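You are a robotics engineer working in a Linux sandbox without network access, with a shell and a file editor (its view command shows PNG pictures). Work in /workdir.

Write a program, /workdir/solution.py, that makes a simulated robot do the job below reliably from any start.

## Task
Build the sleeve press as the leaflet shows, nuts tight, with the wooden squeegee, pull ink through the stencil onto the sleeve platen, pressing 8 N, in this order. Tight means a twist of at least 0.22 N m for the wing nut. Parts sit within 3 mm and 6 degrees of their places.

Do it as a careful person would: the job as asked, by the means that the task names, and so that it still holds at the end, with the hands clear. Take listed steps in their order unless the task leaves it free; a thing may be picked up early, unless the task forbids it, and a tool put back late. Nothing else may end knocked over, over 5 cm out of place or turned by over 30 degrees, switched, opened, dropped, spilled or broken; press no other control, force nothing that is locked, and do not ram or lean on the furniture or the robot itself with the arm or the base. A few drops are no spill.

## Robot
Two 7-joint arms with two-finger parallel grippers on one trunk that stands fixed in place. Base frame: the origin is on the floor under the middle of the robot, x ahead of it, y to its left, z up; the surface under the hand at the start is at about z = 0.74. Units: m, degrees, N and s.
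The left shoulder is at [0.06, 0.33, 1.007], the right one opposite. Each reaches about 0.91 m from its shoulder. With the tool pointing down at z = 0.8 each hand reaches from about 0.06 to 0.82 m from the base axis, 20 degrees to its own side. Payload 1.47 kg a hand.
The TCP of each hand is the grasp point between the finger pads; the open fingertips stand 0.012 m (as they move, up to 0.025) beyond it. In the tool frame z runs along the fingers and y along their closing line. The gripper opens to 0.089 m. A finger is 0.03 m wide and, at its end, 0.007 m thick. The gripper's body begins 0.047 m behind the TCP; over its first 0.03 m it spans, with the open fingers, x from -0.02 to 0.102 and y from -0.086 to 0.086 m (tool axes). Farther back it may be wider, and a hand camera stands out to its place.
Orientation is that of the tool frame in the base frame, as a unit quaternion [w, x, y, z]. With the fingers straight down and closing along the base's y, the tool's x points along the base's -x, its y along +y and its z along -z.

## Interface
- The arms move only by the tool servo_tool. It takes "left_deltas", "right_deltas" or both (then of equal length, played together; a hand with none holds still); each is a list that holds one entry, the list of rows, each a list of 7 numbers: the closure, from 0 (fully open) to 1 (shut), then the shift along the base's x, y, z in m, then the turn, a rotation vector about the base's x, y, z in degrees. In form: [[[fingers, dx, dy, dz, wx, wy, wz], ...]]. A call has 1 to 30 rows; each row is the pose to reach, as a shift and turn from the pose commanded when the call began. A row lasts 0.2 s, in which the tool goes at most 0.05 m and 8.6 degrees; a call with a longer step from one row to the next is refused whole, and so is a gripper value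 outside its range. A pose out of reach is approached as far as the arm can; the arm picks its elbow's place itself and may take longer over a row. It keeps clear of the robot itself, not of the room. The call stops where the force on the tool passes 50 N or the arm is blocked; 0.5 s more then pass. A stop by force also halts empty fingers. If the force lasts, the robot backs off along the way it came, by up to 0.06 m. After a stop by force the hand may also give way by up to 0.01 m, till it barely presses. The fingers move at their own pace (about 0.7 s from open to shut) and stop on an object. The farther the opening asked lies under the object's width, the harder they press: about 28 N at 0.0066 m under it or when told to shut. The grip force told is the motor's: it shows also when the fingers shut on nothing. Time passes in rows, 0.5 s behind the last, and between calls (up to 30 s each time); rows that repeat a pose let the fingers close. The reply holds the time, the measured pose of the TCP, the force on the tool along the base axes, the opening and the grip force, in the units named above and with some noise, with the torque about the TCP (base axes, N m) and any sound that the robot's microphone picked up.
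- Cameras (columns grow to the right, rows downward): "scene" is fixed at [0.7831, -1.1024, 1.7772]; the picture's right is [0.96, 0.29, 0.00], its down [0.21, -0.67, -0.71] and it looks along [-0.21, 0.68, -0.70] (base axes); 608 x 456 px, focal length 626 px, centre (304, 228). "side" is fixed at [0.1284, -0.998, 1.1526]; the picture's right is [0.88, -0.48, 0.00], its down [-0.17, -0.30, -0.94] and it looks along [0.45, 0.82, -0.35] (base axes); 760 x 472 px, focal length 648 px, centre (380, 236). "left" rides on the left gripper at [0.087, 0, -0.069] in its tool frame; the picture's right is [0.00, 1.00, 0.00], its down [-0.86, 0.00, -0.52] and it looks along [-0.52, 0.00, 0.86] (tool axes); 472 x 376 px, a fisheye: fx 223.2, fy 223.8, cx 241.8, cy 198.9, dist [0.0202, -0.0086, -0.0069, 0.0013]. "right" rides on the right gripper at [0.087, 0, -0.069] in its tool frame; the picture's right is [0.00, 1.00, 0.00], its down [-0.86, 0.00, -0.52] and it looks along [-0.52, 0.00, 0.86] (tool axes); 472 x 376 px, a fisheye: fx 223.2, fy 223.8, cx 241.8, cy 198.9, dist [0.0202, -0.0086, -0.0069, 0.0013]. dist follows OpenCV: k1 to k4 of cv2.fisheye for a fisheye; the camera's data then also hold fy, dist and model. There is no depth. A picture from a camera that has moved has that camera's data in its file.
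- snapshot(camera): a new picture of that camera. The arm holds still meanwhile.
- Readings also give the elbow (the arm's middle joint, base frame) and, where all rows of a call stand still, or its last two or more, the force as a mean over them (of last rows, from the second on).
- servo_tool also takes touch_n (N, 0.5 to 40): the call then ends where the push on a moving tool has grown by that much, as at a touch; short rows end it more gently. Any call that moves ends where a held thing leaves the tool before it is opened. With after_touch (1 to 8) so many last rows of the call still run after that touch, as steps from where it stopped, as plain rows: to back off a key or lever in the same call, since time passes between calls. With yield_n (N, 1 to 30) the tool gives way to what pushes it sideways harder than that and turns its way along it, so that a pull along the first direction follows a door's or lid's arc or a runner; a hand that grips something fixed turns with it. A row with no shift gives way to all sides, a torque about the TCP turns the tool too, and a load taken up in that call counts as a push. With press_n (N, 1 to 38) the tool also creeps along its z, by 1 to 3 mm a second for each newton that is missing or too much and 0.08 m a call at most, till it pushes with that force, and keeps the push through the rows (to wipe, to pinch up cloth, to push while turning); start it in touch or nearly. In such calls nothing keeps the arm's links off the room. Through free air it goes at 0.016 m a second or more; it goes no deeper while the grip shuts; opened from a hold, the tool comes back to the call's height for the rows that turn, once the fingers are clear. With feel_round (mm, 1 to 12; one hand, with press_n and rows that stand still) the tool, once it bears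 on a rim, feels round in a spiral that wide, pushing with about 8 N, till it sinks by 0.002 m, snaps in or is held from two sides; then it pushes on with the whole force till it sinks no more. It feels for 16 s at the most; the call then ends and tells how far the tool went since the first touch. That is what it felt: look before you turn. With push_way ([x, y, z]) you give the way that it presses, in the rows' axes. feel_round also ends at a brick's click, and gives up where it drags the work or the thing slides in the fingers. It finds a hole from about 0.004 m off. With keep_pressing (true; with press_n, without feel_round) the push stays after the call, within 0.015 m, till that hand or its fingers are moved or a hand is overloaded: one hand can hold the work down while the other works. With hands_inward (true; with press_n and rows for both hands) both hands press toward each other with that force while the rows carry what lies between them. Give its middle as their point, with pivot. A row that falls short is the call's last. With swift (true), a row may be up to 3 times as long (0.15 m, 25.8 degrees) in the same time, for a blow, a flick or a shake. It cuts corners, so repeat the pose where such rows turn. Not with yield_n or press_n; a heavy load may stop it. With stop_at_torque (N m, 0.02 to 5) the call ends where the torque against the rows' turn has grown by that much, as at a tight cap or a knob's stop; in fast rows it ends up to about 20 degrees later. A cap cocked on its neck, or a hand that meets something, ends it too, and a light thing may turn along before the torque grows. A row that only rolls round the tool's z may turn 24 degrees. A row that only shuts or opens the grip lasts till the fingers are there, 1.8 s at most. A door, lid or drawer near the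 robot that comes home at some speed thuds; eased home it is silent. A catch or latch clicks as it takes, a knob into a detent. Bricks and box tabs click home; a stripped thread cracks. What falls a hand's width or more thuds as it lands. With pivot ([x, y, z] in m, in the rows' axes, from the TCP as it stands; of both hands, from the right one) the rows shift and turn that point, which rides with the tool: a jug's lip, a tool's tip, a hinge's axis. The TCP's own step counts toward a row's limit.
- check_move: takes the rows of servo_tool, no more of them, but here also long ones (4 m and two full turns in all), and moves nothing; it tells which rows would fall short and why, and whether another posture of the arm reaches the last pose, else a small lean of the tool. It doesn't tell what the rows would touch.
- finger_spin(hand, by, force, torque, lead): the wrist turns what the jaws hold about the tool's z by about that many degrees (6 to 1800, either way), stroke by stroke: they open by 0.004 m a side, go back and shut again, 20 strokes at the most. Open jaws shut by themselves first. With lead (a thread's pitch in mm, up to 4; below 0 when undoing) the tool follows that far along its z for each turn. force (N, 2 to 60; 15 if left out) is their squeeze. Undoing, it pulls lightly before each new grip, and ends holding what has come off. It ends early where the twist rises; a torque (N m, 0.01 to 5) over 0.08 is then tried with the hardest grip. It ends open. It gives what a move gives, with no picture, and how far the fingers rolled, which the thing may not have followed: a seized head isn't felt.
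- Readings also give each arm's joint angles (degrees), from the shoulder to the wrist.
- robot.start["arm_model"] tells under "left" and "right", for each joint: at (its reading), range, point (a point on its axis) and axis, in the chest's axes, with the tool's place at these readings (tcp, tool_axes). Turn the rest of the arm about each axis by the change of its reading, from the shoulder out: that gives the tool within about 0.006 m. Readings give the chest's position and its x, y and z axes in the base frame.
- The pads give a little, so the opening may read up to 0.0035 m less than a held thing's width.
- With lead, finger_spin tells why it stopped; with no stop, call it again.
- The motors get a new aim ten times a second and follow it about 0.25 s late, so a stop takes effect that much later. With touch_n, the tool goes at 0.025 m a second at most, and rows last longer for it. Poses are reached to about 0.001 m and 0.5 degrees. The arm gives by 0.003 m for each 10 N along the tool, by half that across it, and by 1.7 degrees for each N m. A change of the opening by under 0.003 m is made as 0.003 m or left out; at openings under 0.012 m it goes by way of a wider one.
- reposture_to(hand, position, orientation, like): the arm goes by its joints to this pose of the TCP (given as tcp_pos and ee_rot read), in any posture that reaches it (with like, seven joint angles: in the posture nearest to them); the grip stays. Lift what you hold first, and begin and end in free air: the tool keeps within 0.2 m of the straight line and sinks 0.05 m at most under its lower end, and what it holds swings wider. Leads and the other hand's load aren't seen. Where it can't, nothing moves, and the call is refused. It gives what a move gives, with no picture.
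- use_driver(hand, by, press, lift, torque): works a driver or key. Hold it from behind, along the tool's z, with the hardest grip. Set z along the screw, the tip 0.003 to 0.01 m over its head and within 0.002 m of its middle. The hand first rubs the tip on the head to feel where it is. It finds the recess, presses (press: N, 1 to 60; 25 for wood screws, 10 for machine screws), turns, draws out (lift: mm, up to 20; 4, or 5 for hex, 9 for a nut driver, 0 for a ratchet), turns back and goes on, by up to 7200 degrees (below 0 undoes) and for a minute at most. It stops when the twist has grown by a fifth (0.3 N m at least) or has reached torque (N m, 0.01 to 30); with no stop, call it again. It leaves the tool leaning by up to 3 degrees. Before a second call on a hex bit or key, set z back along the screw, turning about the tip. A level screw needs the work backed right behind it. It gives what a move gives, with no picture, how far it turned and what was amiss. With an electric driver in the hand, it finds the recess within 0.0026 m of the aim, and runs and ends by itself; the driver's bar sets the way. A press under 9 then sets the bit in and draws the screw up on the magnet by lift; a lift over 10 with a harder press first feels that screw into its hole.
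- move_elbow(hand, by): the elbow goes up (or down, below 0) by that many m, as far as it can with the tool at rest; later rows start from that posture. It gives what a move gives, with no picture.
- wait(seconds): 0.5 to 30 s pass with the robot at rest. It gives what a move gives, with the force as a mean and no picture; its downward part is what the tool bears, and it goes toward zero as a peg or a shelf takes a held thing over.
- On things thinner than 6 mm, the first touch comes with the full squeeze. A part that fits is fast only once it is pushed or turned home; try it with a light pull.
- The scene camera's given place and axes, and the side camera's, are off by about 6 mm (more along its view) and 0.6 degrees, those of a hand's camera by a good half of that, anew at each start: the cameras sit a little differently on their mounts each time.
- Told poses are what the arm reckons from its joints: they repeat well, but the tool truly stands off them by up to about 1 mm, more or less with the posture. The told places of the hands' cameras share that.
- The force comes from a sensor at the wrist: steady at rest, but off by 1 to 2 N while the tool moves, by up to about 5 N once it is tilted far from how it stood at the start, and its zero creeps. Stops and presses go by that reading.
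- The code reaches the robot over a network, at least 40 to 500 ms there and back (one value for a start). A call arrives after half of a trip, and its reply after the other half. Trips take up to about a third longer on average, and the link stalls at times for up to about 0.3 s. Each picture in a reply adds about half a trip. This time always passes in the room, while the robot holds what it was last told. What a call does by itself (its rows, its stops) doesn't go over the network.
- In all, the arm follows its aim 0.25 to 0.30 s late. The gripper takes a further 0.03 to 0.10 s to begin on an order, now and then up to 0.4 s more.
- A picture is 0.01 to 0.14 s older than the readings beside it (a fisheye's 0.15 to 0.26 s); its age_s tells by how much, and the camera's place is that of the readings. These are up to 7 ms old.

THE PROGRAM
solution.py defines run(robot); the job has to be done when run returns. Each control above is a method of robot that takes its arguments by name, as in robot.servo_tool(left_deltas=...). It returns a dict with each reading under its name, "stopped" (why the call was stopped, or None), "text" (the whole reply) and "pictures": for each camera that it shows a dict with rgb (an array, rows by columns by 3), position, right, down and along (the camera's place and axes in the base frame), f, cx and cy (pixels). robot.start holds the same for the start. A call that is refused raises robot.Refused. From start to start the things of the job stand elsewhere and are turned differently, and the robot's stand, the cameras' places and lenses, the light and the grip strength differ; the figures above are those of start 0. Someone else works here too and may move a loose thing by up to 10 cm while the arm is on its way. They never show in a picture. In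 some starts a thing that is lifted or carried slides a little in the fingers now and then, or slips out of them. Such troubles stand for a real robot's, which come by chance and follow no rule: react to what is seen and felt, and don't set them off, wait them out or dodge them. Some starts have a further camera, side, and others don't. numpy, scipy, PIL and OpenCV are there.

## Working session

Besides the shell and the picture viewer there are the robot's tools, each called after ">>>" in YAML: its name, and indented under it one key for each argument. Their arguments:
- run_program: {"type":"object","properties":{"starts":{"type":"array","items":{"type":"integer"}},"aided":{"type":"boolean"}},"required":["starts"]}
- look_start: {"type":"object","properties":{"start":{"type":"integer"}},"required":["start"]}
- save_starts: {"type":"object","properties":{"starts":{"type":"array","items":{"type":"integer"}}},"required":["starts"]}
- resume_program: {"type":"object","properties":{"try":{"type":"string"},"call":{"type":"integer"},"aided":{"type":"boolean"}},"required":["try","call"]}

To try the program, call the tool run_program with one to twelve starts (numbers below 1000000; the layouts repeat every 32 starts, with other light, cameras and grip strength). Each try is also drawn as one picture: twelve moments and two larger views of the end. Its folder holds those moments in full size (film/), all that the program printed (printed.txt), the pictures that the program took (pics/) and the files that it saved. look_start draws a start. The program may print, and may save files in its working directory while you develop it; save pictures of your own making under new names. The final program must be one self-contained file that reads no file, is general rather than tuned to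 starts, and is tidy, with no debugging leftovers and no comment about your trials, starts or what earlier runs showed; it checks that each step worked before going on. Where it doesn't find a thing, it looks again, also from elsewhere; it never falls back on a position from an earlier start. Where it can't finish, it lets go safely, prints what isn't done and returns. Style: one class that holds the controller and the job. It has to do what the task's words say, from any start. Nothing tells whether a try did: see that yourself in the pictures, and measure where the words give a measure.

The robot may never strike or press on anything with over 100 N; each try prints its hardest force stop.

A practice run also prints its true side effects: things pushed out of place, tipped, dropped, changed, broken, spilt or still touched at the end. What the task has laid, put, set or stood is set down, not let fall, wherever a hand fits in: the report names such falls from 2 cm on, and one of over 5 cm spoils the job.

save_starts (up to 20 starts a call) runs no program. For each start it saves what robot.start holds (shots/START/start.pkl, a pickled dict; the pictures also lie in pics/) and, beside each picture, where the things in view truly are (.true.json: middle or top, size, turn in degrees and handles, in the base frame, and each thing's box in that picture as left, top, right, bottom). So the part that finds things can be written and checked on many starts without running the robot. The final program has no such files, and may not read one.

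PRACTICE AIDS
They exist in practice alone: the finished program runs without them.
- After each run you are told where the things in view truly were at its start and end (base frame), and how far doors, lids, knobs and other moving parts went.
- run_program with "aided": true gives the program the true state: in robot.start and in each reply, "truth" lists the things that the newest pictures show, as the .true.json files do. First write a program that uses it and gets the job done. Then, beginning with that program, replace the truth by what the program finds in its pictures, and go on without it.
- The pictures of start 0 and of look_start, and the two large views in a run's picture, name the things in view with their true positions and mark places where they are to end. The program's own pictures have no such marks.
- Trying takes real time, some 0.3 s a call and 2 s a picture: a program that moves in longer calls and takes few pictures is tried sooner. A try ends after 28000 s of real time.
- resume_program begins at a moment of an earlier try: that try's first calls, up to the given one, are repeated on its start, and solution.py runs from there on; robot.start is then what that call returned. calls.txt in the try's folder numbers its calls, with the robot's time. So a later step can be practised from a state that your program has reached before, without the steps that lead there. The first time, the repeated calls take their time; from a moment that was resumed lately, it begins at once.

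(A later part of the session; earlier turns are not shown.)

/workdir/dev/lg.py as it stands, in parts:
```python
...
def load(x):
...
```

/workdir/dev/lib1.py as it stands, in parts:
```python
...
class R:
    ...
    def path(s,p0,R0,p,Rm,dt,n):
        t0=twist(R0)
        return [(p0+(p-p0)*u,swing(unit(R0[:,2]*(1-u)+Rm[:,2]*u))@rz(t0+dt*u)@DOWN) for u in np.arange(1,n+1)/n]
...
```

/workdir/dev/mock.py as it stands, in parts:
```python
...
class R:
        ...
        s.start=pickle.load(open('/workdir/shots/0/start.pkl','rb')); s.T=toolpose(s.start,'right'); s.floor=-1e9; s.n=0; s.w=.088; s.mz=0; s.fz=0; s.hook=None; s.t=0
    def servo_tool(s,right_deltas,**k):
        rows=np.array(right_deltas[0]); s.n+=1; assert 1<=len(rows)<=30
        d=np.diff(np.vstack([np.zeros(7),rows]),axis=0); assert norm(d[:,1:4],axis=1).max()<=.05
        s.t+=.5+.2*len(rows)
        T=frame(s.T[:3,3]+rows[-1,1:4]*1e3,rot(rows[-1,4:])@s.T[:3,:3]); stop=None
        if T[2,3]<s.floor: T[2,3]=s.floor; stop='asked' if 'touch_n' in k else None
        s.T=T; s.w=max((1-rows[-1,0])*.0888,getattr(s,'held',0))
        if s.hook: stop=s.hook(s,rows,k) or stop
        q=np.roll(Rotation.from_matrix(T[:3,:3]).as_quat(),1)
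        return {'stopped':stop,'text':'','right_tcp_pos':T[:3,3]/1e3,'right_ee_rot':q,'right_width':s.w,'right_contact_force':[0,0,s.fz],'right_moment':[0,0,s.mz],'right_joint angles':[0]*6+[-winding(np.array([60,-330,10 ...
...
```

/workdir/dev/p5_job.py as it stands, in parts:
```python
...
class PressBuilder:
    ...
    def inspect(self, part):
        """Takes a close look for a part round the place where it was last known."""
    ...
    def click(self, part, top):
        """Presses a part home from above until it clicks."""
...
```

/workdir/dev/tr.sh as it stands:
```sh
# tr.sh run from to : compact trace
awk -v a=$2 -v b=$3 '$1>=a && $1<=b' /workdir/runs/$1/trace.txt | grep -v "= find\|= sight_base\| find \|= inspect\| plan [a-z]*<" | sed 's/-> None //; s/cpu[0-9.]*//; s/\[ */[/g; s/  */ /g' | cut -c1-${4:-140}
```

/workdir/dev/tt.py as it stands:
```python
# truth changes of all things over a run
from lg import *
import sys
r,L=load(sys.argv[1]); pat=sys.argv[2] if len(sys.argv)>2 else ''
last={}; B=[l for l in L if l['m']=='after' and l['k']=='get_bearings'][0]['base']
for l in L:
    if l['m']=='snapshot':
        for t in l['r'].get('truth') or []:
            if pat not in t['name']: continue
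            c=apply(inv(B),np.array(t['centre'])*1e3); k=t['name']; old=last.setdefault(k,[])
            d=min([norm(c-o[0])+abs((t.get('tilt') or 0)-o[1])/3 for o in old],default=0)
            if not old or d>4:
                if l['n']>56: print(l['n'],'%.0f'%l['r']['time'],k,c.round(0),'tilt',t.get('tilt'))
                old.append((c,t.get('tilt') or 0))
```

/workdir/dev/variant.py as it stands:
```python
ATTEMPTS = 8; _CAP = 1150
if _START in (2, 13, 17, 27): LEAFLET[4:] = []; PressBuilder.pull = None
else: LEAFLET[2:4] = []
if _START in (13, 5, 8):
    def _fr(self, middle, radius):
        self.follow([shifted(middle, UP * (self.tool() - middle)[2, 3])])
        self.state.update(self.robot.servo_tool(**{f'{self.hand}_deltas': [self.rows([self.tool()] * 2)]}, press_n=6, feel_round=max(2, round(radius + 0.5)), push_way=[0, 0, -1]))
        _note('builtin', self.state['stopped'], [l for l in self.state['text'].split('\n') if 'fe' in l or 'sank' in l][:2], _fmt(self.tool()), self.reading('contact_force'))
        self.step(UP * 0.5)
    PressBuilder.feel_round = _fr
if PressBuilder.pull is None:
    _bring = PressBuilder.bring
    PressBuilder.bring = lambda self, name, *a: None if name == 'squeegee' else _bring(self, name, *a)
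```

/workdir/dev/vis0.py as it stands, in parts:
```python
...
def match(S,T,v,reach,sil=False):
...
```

```bash
cd /workdir/dev; for s in 8 20 10 5; do echo == $s; grep -A3 "nudge\|set_down <" ../runs/026_start$s/trace.txt | grep "nudge\|set_down <\|= descend" | sed 's/-> None //; s/\[ */[/g; s/  */ /g' | cut -c1-110;  grep "locate \(pad\|fork\) " ../runs/026_start$s/trace.txt | tail -n +3| sed 's/  */ /g' | cut -c1-70; done; cat t25.py
```

```text
== 8
 350.4 #178 set_down <-9.5 -92.1 23.5|64>
 366.2 #182 = descend <-9.5 -92.1 18.5|64> 10 -> 4.7 F [-1.4 -0.3 0.5] M-0.12 w58.0 <-9.7 -91.7 23.2|64>
 587.5 #329 nudge pad<-141.1 276.1 -3.0|90> t90 ns
 600.3 #333 = descend <-203.1 276.0 7.5|0> -> -0.6 F [-0.4 0.5 0.6] M0.00 w0.0 <-202.9 275.9 6.9|0>
 644.8 #362 set_down <-123.6 222.3 10.0|52>
 661.6 #366 = descend <-123.6 222.3 5.0|52> 10 -> 4.3 F [-1.6 0.7 0.7] M-0.17 w29.2 <-123.9 221.8 9.4|52>
 790.5 #446 set_down <-126.4 322.9 10.7|46>
 800.9 #449 = descend <-126.4 322.9 5.7|46> 10 -> 4.4 F [-1.2 0.5 0.8] M-0.13 w26.3 <-126.8 322.7 10.1|46>
 316.7 #154 locate fork ['<-126.8 199.5 -10.0|90> 0.95+0.58']
 383.2 #191 locate fork ['<-3.6 -84.6 0.0|0> 0.97+0.81']
 578.6 #311 locate pad ['<-141.1 276.1 -3.0|90> 0.96+0.77']
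 611.9 #341 locate pad ['<-118.8 276.2 -3.0|90> 0.93+0.76']
 675.3 #374 locate pad ['<-121.6 235.4 -18.0|0> 0.87+0.86']
 768.9 #435 locate pad ['<-115.0 367.5 -3.0|90> 0.93+0.80']
 814.4 #457 locate pad ['<-123.3 332.0 -18.0|0> 0.88+0.89']
== 20
 271.5 #182 nudge fork<-138.7 433.2 -10.0|90> t90 ns
 280.9 #186 = descend <-180.5 466.2 7.5|0> -> 0.4 F [-0.5 0. 0.2] M0.01 w0.0 <-180.1 466.2 8.0|0>
 314.2 #210 set_down <-54.5 74.1 22.9|69>
 328.0 #214 = descend <-54.5 74.1 17.9|69> 10 -> 4.0 F [-0.1 -0.4 1. ] M0.10 w58.1 <-54.3 74.0 21.8|69>
 495.5 #340 set_down <-69.0 204.3 9.2|58>
 507.3 #343 = descend <-69.0 204.3 4.2|58> 10 -> 5.1 F [-0.6 0. 0.8] M-0.01 w29.6 <-68.8 203.8 9.2|58>
 591.6 #428 nudge pad<-113.2 263.5 -3.0|90> t90 ns
 600.6 #432 = descend <-173.7 274.6 7.5|0> -> 0.5 F [-0.4 0. 0.1] M0.02 w0.0 <-172.9 274.5 8.0|0>
 615.0 #458 nudge pad<-91.7 266.2 -3.0|90> t90 ns
 624.7 #462 = descend <-137.2 289.6 7.5|0> -> -0.3 F [-0.5 0.1 0.5] M0.02 w0.0 <-136.9 289.9 7.2|0>
 657.8 #491 set_down <-107.7 225.1 14.0|58>
 672.3 #495 = descend <-107.7 225.1 9.0|58> 10 -> 5.0 F [-0.3 0.2 1.2] M0.05 w29.3 <-107.0 225.0 14.0|58>
 265.7 #164 locate fork ['<-138.7 433.2 -10.0|90> 0.95+0.62']
 290.4 #194 locate fork ['<-106.7 362.2 -10.0|90> 0.94+0.63']
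 295.9 #200 locate fork ['<-107.1 362.2 -10.0|90> 0.95+0.60']
 338.7 #222 locate fork ['<-41.6 79.3 0.0|0> 0.96+0.83']
 479.3 #330 locate pad ['<-69.0 249.4 -3.0|90> 0.91+0.85']
 518.2 #351 locate pad ['<-59.7 218.6 -18.0|0> 0.86+0.85']
 585.6 #410 locate pad ['<-113.2 263.5 -3.0|90> 0.91+0.82']
 609.3 #440 locate pad ['<-91.7 266.2 -3.0|90> 0.91+0.80']
 633.6 #470 locate pad ['<-75.4 252.7 -3.0|90> 0.92+0.81']
 684.0 #503 locate pad ['<-101.5 236.3 -18.0|0> 0.86+0.81']
 773.6 #550 locate pad ['<-100.2 236.6 -18.0|0> 0.87+0.83']
== 10
 211.2 #105 set_down <-110.1 -31.9 27.8|69>
 226.9 #109 = descend <-110.1 -31.9 22.8|69> 10 -> 5.5 F [-0.3 0.2 0.5] M-0.05 w18.4 <-109.5 -32.3 28.3|69>
 512.9 #254 set_down <-73.7 70.2 22.3|69>
 523.6 #257 = descend <-73.7 70.2 17.3|69> 10 -> 4.6 F [-0.1 -0.3 -0.1] M-0.01 w58.0 <-74.1 70.3 21.9|69>
 759.2 #404 set_down <-58.7 97.9 29.4|58>
 770.2 #407 = descend <-58.7 97.9 24.4|58> 10 -> 6.3 F [0.1 -0.5 -0.2] M0.02 w29.2 <-58.5 98.2 30.7|58>
 888.6 #486 set_down <-104.9 182.5 9.2|58>
 898.8 #489 = descend <-104.9 182.5 4.2|58> 10 -> 5.2 F [-0.1 -0.5 0.3] M0.01 w29.6 <-104.9 183.1 9.3|58>
 490.4 #243 locate fork ['<-166.3 410.3 -9.4|80> 0.94+0.79']
 537.3 #265 locate fork ['<-67.9 74.9 0.0|0> 0.97+0.76']
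 726.3 #383 locate pad ['<3.9 187.3 -3.0|90> 0.91+0.82']
 782.1 #415 locate pad ['<-60.5 82.5 0.0|0> 0.92+0.75']
 868.1 #476 locate pad ['<-127.2 211.3 -3.0|90> 0.96+0.92']
 912.7 #497 locate pad ['<-100.8 198.8 -18.0|0> 0.90+0.87']
1024.9 #548 locate pad ['<-99.0 198.8 -18.0|0> 0.90+0.88']
1139.5 #601 locate pad ['<-101.0 198.7 -18.0|0> 0.90+0.87']
== 5
 330.2 #162 set_down <0.0 -77.1 22.3|69>
 340.3 #165 = descend <0.0 -77.1 17.3|69> 10 -> 5.7 F [-0.1 0. -0.1] M0.00 w58.1 <-0.2 -76.7 23.0|69>
 548.8 #285 set_down <-126.4 185.2 15.2|69>
 559.4 #288 = descend <-126.4 185.2 10.2|69> 10 -> 4.4 F [-0.4 0. -0.1] M-0.15 w29.3 <-126.4 185.6 14.6|69>
 684.8 #366 set_down <-130.8 245.7 11.5|58>
 697.9 #369 = descend <-130.8 245.7 6.5|58> 10 -> 4.9 F [-0.4 0.2 0.4] M-0.14 w29.3 <-130.8 246.8 11.4|58>
 298.9 #149 locate fork ['<-165.4 264.9 -9.3|79> 0.95+0.71']
 353.6 #173 locate fork ['<0.5 -67.0 0.0|0> 0.98+0.73']
 528.1 #275 locate pad ['<-150.8 151.1 -3.0|90> 0.96+0.90']
 573.5 #296 locate pad ['<-121.3 196.9 -18.0|0> 0.92+0.88']
 662.7 #356 locate pad ['<-171.4 409.5 -5.1|90> 0.95+0.84']
 710.9 #377 locate pad ['<-122.8 257.0 -18.0|0> 0.92+0.89']
from mk import *
import json,time
SH={'left':np.array([60.,330,1007]),'right':np.array([60.,-330,1007])}
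def truthparts(s):
    T={}
    for f in sorted(glob.glob(f'/workdir/shots/{s}/pics/*.true.json')):
        t=json.load(open(f)); t=t if isinstance(t,list) else t.get('things',t)
        for x in t: T[(x['name'],tuple(np.round(x['centre'],3)))]=x
    T=list(T.values()); b=[x for x in T if x['name']=='press base'][0]; B=frame([b['centre'][0]*1e3,b['centre'][1]*1e3,770]); P=[]
    for t in T:
        k=t['name'].split()[-1]
        if k not in SHAPES: continue
        S=SHAPES[k]; c=np.array(t['centre'])*1e3; y=t['yaw']; ti=t['tilt']; y0=y+(90 if k in('riser','platen','screen') else 0)
        if ti<1: R=rot([0,0,y0])
        elif k in('nut','fork','pad','spacer') and ti>45: R=rot([0,0,y])@rot([ti,0,0])
        else:
            def gap(R):
                p=apply(inv(B)@frame(c-R@S.centre,R),S.edge); return np.min(p[:,2]-ground_level(p))
            R=max([rot(ti*np.array([np.cos(a),np.sin(a),0]))@rot([0,0,y0]) for a in np.arange(72)*np.pi/36],key=gap)
        P.append(SimpleNamespace(name=k,pose=frame(c-R@S.centre,R)))
    return B,P
STEPS=[('spacer',[(x,y,0) for x,y in STUDS],range(0,360,30)),('rail',[(105,0,18)],(90,270)),('washer',[(x,y,30) for x,y in STUDS],range(0,360,30)),('nut',[(x,y,40) for x,y in STUDS],range(0,360,30)),('fork',[(105,0,30)],(90,270)),('riser',[(-5,0,0)],(0,180)),('platen',[(-5,0,17)],(0,180)),('pad',[(x,y,0) for x,y in PEGS],range(0,360,30)),('screen',[(-5,0,30)],(0,)),('squeegee',[(63,0,31)],(90,270))]
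if __name__=='__main__':
  for s in range(int(sys.argv[1]),32,2):
    B,P=truthparts(s); o=[]; t0=time.time()
    for name,places,yaws in STEPS:
        places=list(places)
        for part in [p for p in P if p.name==name]:
            if not places: break
            txt=name[:4]+':'
            for it in range(4):
                g=height_maps(B,frame((310,0,-30)),[(SHAPES[p.name],p.pose) for p in P if p is not part]); G=list(grasps(name,part.pose,g))
                opts={h:[SimpleNamespace(**{**vars(x),'cost':x.cost+strain(SH[h],x.tool,B)}) for x in G if strain(SH[h],x.tool,B)<np.inf] for h in SH}
                goals=[B@frame(p,[0,0,y]) for p in places for y in yaws]
                F=[(f.cost,h,f) for h in SH for f in fittings(SH[h],name,sorted(opts[h],key=lambda x:x.cost)[:150],goals,g)] if tilt_of(part.pose)<35 else []
                if F:
                    c,h,f=min(F,key=lambda x:x[0]); txt+='%s%d(%.0f)'%(h[0].upper(),f.grasp.lean,c); part.pose=f.goal; places.remove(min(places,key=lambda p:norm(apply(B,p)-f.goal[:3,3]))); break
                gp=apply(B,places[0]); ih=min(SH,key=lambda h:norm(SH[h]-gp))
                sp=sorted([x for x in free_spots(name,g) if 260<norm((x-SH[ih])[:2])<670],key=lambda x:norm(x-gp)+norm(x-part.pose[:3,3]))
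                F=[(f.cost,h,f) for h in SH for f in islice(stagings(SH[h],name,opts[h],sp,g),1)]
                if not F: txt+='**FAIL(%d,%d,%d,%d)'%(len(G),len(opts['left']),len(opts['right']),len(sp)); part.pose=goals[0]; places.pop(0); break
                c,h,f=min(F,key=lambda x:x[0]); Q=f.place@inv(f.grasp.in_part); ti=tilt_of(Q)
                if name=='spacer': ti=min(ti,180-ti)
                txt+='%s%d>%.0f/%.0f(%.0f),'%(h[0],f.grasp.lean,angle_between(f.place[:3,2],-UP),ti,c)
                cen=apply(Q,SHAPES[name].centre); cen[2]=770+ground_level(apply(inv(B),cen)); part.pose=resting(SHAPES[name],cen,0 if ti<30 else 90,0,bearing(Q[:3,0]))
            o.append(txt)
    print(s,'%.0fs'%(time.time()-t0),len(P),' '.join(o),flush=True)
```

```bash
cd /workdir
cd dev; python - <<'E'
from lg import *
import re,collections
c=collections.Counter()
for d in glob.glob('/workdir/runs/026_*'):
    r,L=load(os.path.basename(d))
    for l in L:
        if l['m']=='servo_tool':
            for x in l['r']['text'].split('\n'):
                if not re.match(r'(left|right)_|time|chest|stopped',x): c[re.sub(r'[\d.]+','#',x)[:90]]+=1
print(c.most_common(12))
E
for d in ../runs/026_*; do grep -m10 " locate " $d/trace.txt | sed 's/.*locate //; s/<[^|]*|/t/g; s/[][>,'"'"']//g' | awk '{printf "%s:", substr($1,1,4); for(i=2;i<=NF;i+=2) printf "%s ", $(i+1); }'; echo; done | sed 's/0\././g'
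```

```text
[("right joints allow a turn about the tool's z of: [#, -#]", 2744), ("left joints allow a turn about the tool's z of: [#, -#]", 1891), ('right hand out of reach, approached as far as the arm can: row # (row #: the arm is stretc', 14), ('heard: snap', 12), ('the left tool went since the first touch: [#, #, -#]', 6), ('the right tool went since the first touch: [-#, -#, -#]', 5), ("right joints allow a turn about the tool's z of: [#, #]", 4), ('the left tool went since the first touch: [-#, -#, -#]', 3), ('the left tool went since the first touch: [-#, #, -#]', 2), ('left hand out of reach, approached as far as the arm can: row # (row #: joint # at its end', 2), ('the right tool went since the first touch: [-#, #, -#]', 1), ('the right tool went since the first touch: [#, #, #]', 1)]
scre:.78+.54 rail:.88+.69 plat:.95+.81 sque:.89+.60 rise:.89+.73 pad:.90+.83 .91+.64 fork:.90+.69 spac:.76+.81 .73+.80 wash:.82+.76 .83+.68 .38+.48 nut:.84+.71 .89+.59 
scre:.80+.64 .42+.23 rail:.92+.88 plat:.95+.51 sque:.75+.53 rise:.79+.73 pad:.93+.92 .94+.79 fork:.90+.61 spac:.76+.80 .76+.57 wash:.85+.60 .85+.56 .64+.52 nut:.85+.59 .80+.55 .05+.48 
scre:.81+.62 rail:.93+.90 plat:.94+.70 sque:.83+.44 rise:.93+.70 pad:.90+.87 .91+.82 fork:.93+.62 spac:.83+.81 .65+.58 wash:.83+.63 .82+.62 .42+.41 nut:.87+.65 .84+.60 .77+.07 
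scre:.81+.57 rail:.93+.87 plat:.94+.74 sque:.78+.45 rise:.98+.67 pad:.92+.82 .89+.83 fork:.90+.63 spac:.81+.87 .82+.83 wash:.86+.57 .85+.55 .45+.35 nut:.84+.57 
scre:.84+.63 rail:.93+.90 plat:.95+.78 sque:.85+.53 rise:.96+.82 pad:.92+.94 .91+.87 fork:.94+.67 spac:.88+.97 .82+.87 wash:.86+.71 .83+.55 .64+.58 nut:.86+.74 .86+.43 .53+.41 
scre:.79+.62 rail:.93+.90 plat:.95+.79 sque:.85+.50 rise:.97+.50 pad:.89+.81 .88+.81 fork:.92+.88 spac:.80+.86 .78+.84 wash:.82+.77 .82+.76 .45+.56 nut:.87+.67 .84+.67 
scre:.83+.63 rail:.93+.93 plat:.95+.85 sque:.90+.57 rise:.97+.66 pad:.94+.86 .90+.75 fork:.91+.86 spac:.83+.95 .82+.88 wash:.88+.59 .89+.50 .54+.46 nut:.87+.68 .85+.75 .63+.50 
scre:.78+.63 rail:.87+.81 plat:.95+.70 sque:.88+.53 rise:.98+.69 pad:.93+.94 .94+.85 fork:.92+.90 spac:.79+.85 .70+.62 wash:.84+.64 .86+.46 .57+.45 nut:.85+.63 .82+.51 
scre:.84+.64 rail:.94+.90 plat:.96+.71 sque:.88+.54 .01+.27 rise:.92+.70 pad:.95+.87 .94+.83 fork:.92+.66 spac:.91+.86 .71+.91 wash:.85+.77 .86+.75 .55+.54 nut:.87+.76 .84+.72 
scre:.81+.60 rail:.85+.75 .43+.20 plat:.95+.82 sque:.85+.52 rise:.91+.79 pad:.93+.83 .91+.82 fork:.96+.56 spac:.89+.99 .79+.88 .25+.26 wash:.78+.83 .81+.66 .42+.41 nut:.88+.72 .84+.55 .46+.26 
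```

```bash
cd /workdir && wc -l dev/p*.py dev/dbg.py dev/variant.py && cat dev/build.sh
```

```text
  110 dev/p1_geo.py
  155 dev/p2_model.py
  398 dev/p3_vis.py
  265 dev/p4_plan.py
  583 dev/p5_job.py
   72 dev/dbg.py
   13 dev/variant.py
 1596 total
cd /workdir/dev; cat p1_geo.py p2_model.py p3_vis.py p4_plan.py p5_job.py > ../solution.py
[ "$1" = dbg ] && cat dbg.py >> ../solution.py
python -m py_compile ../solution.py && wc -l ../solution.py
```

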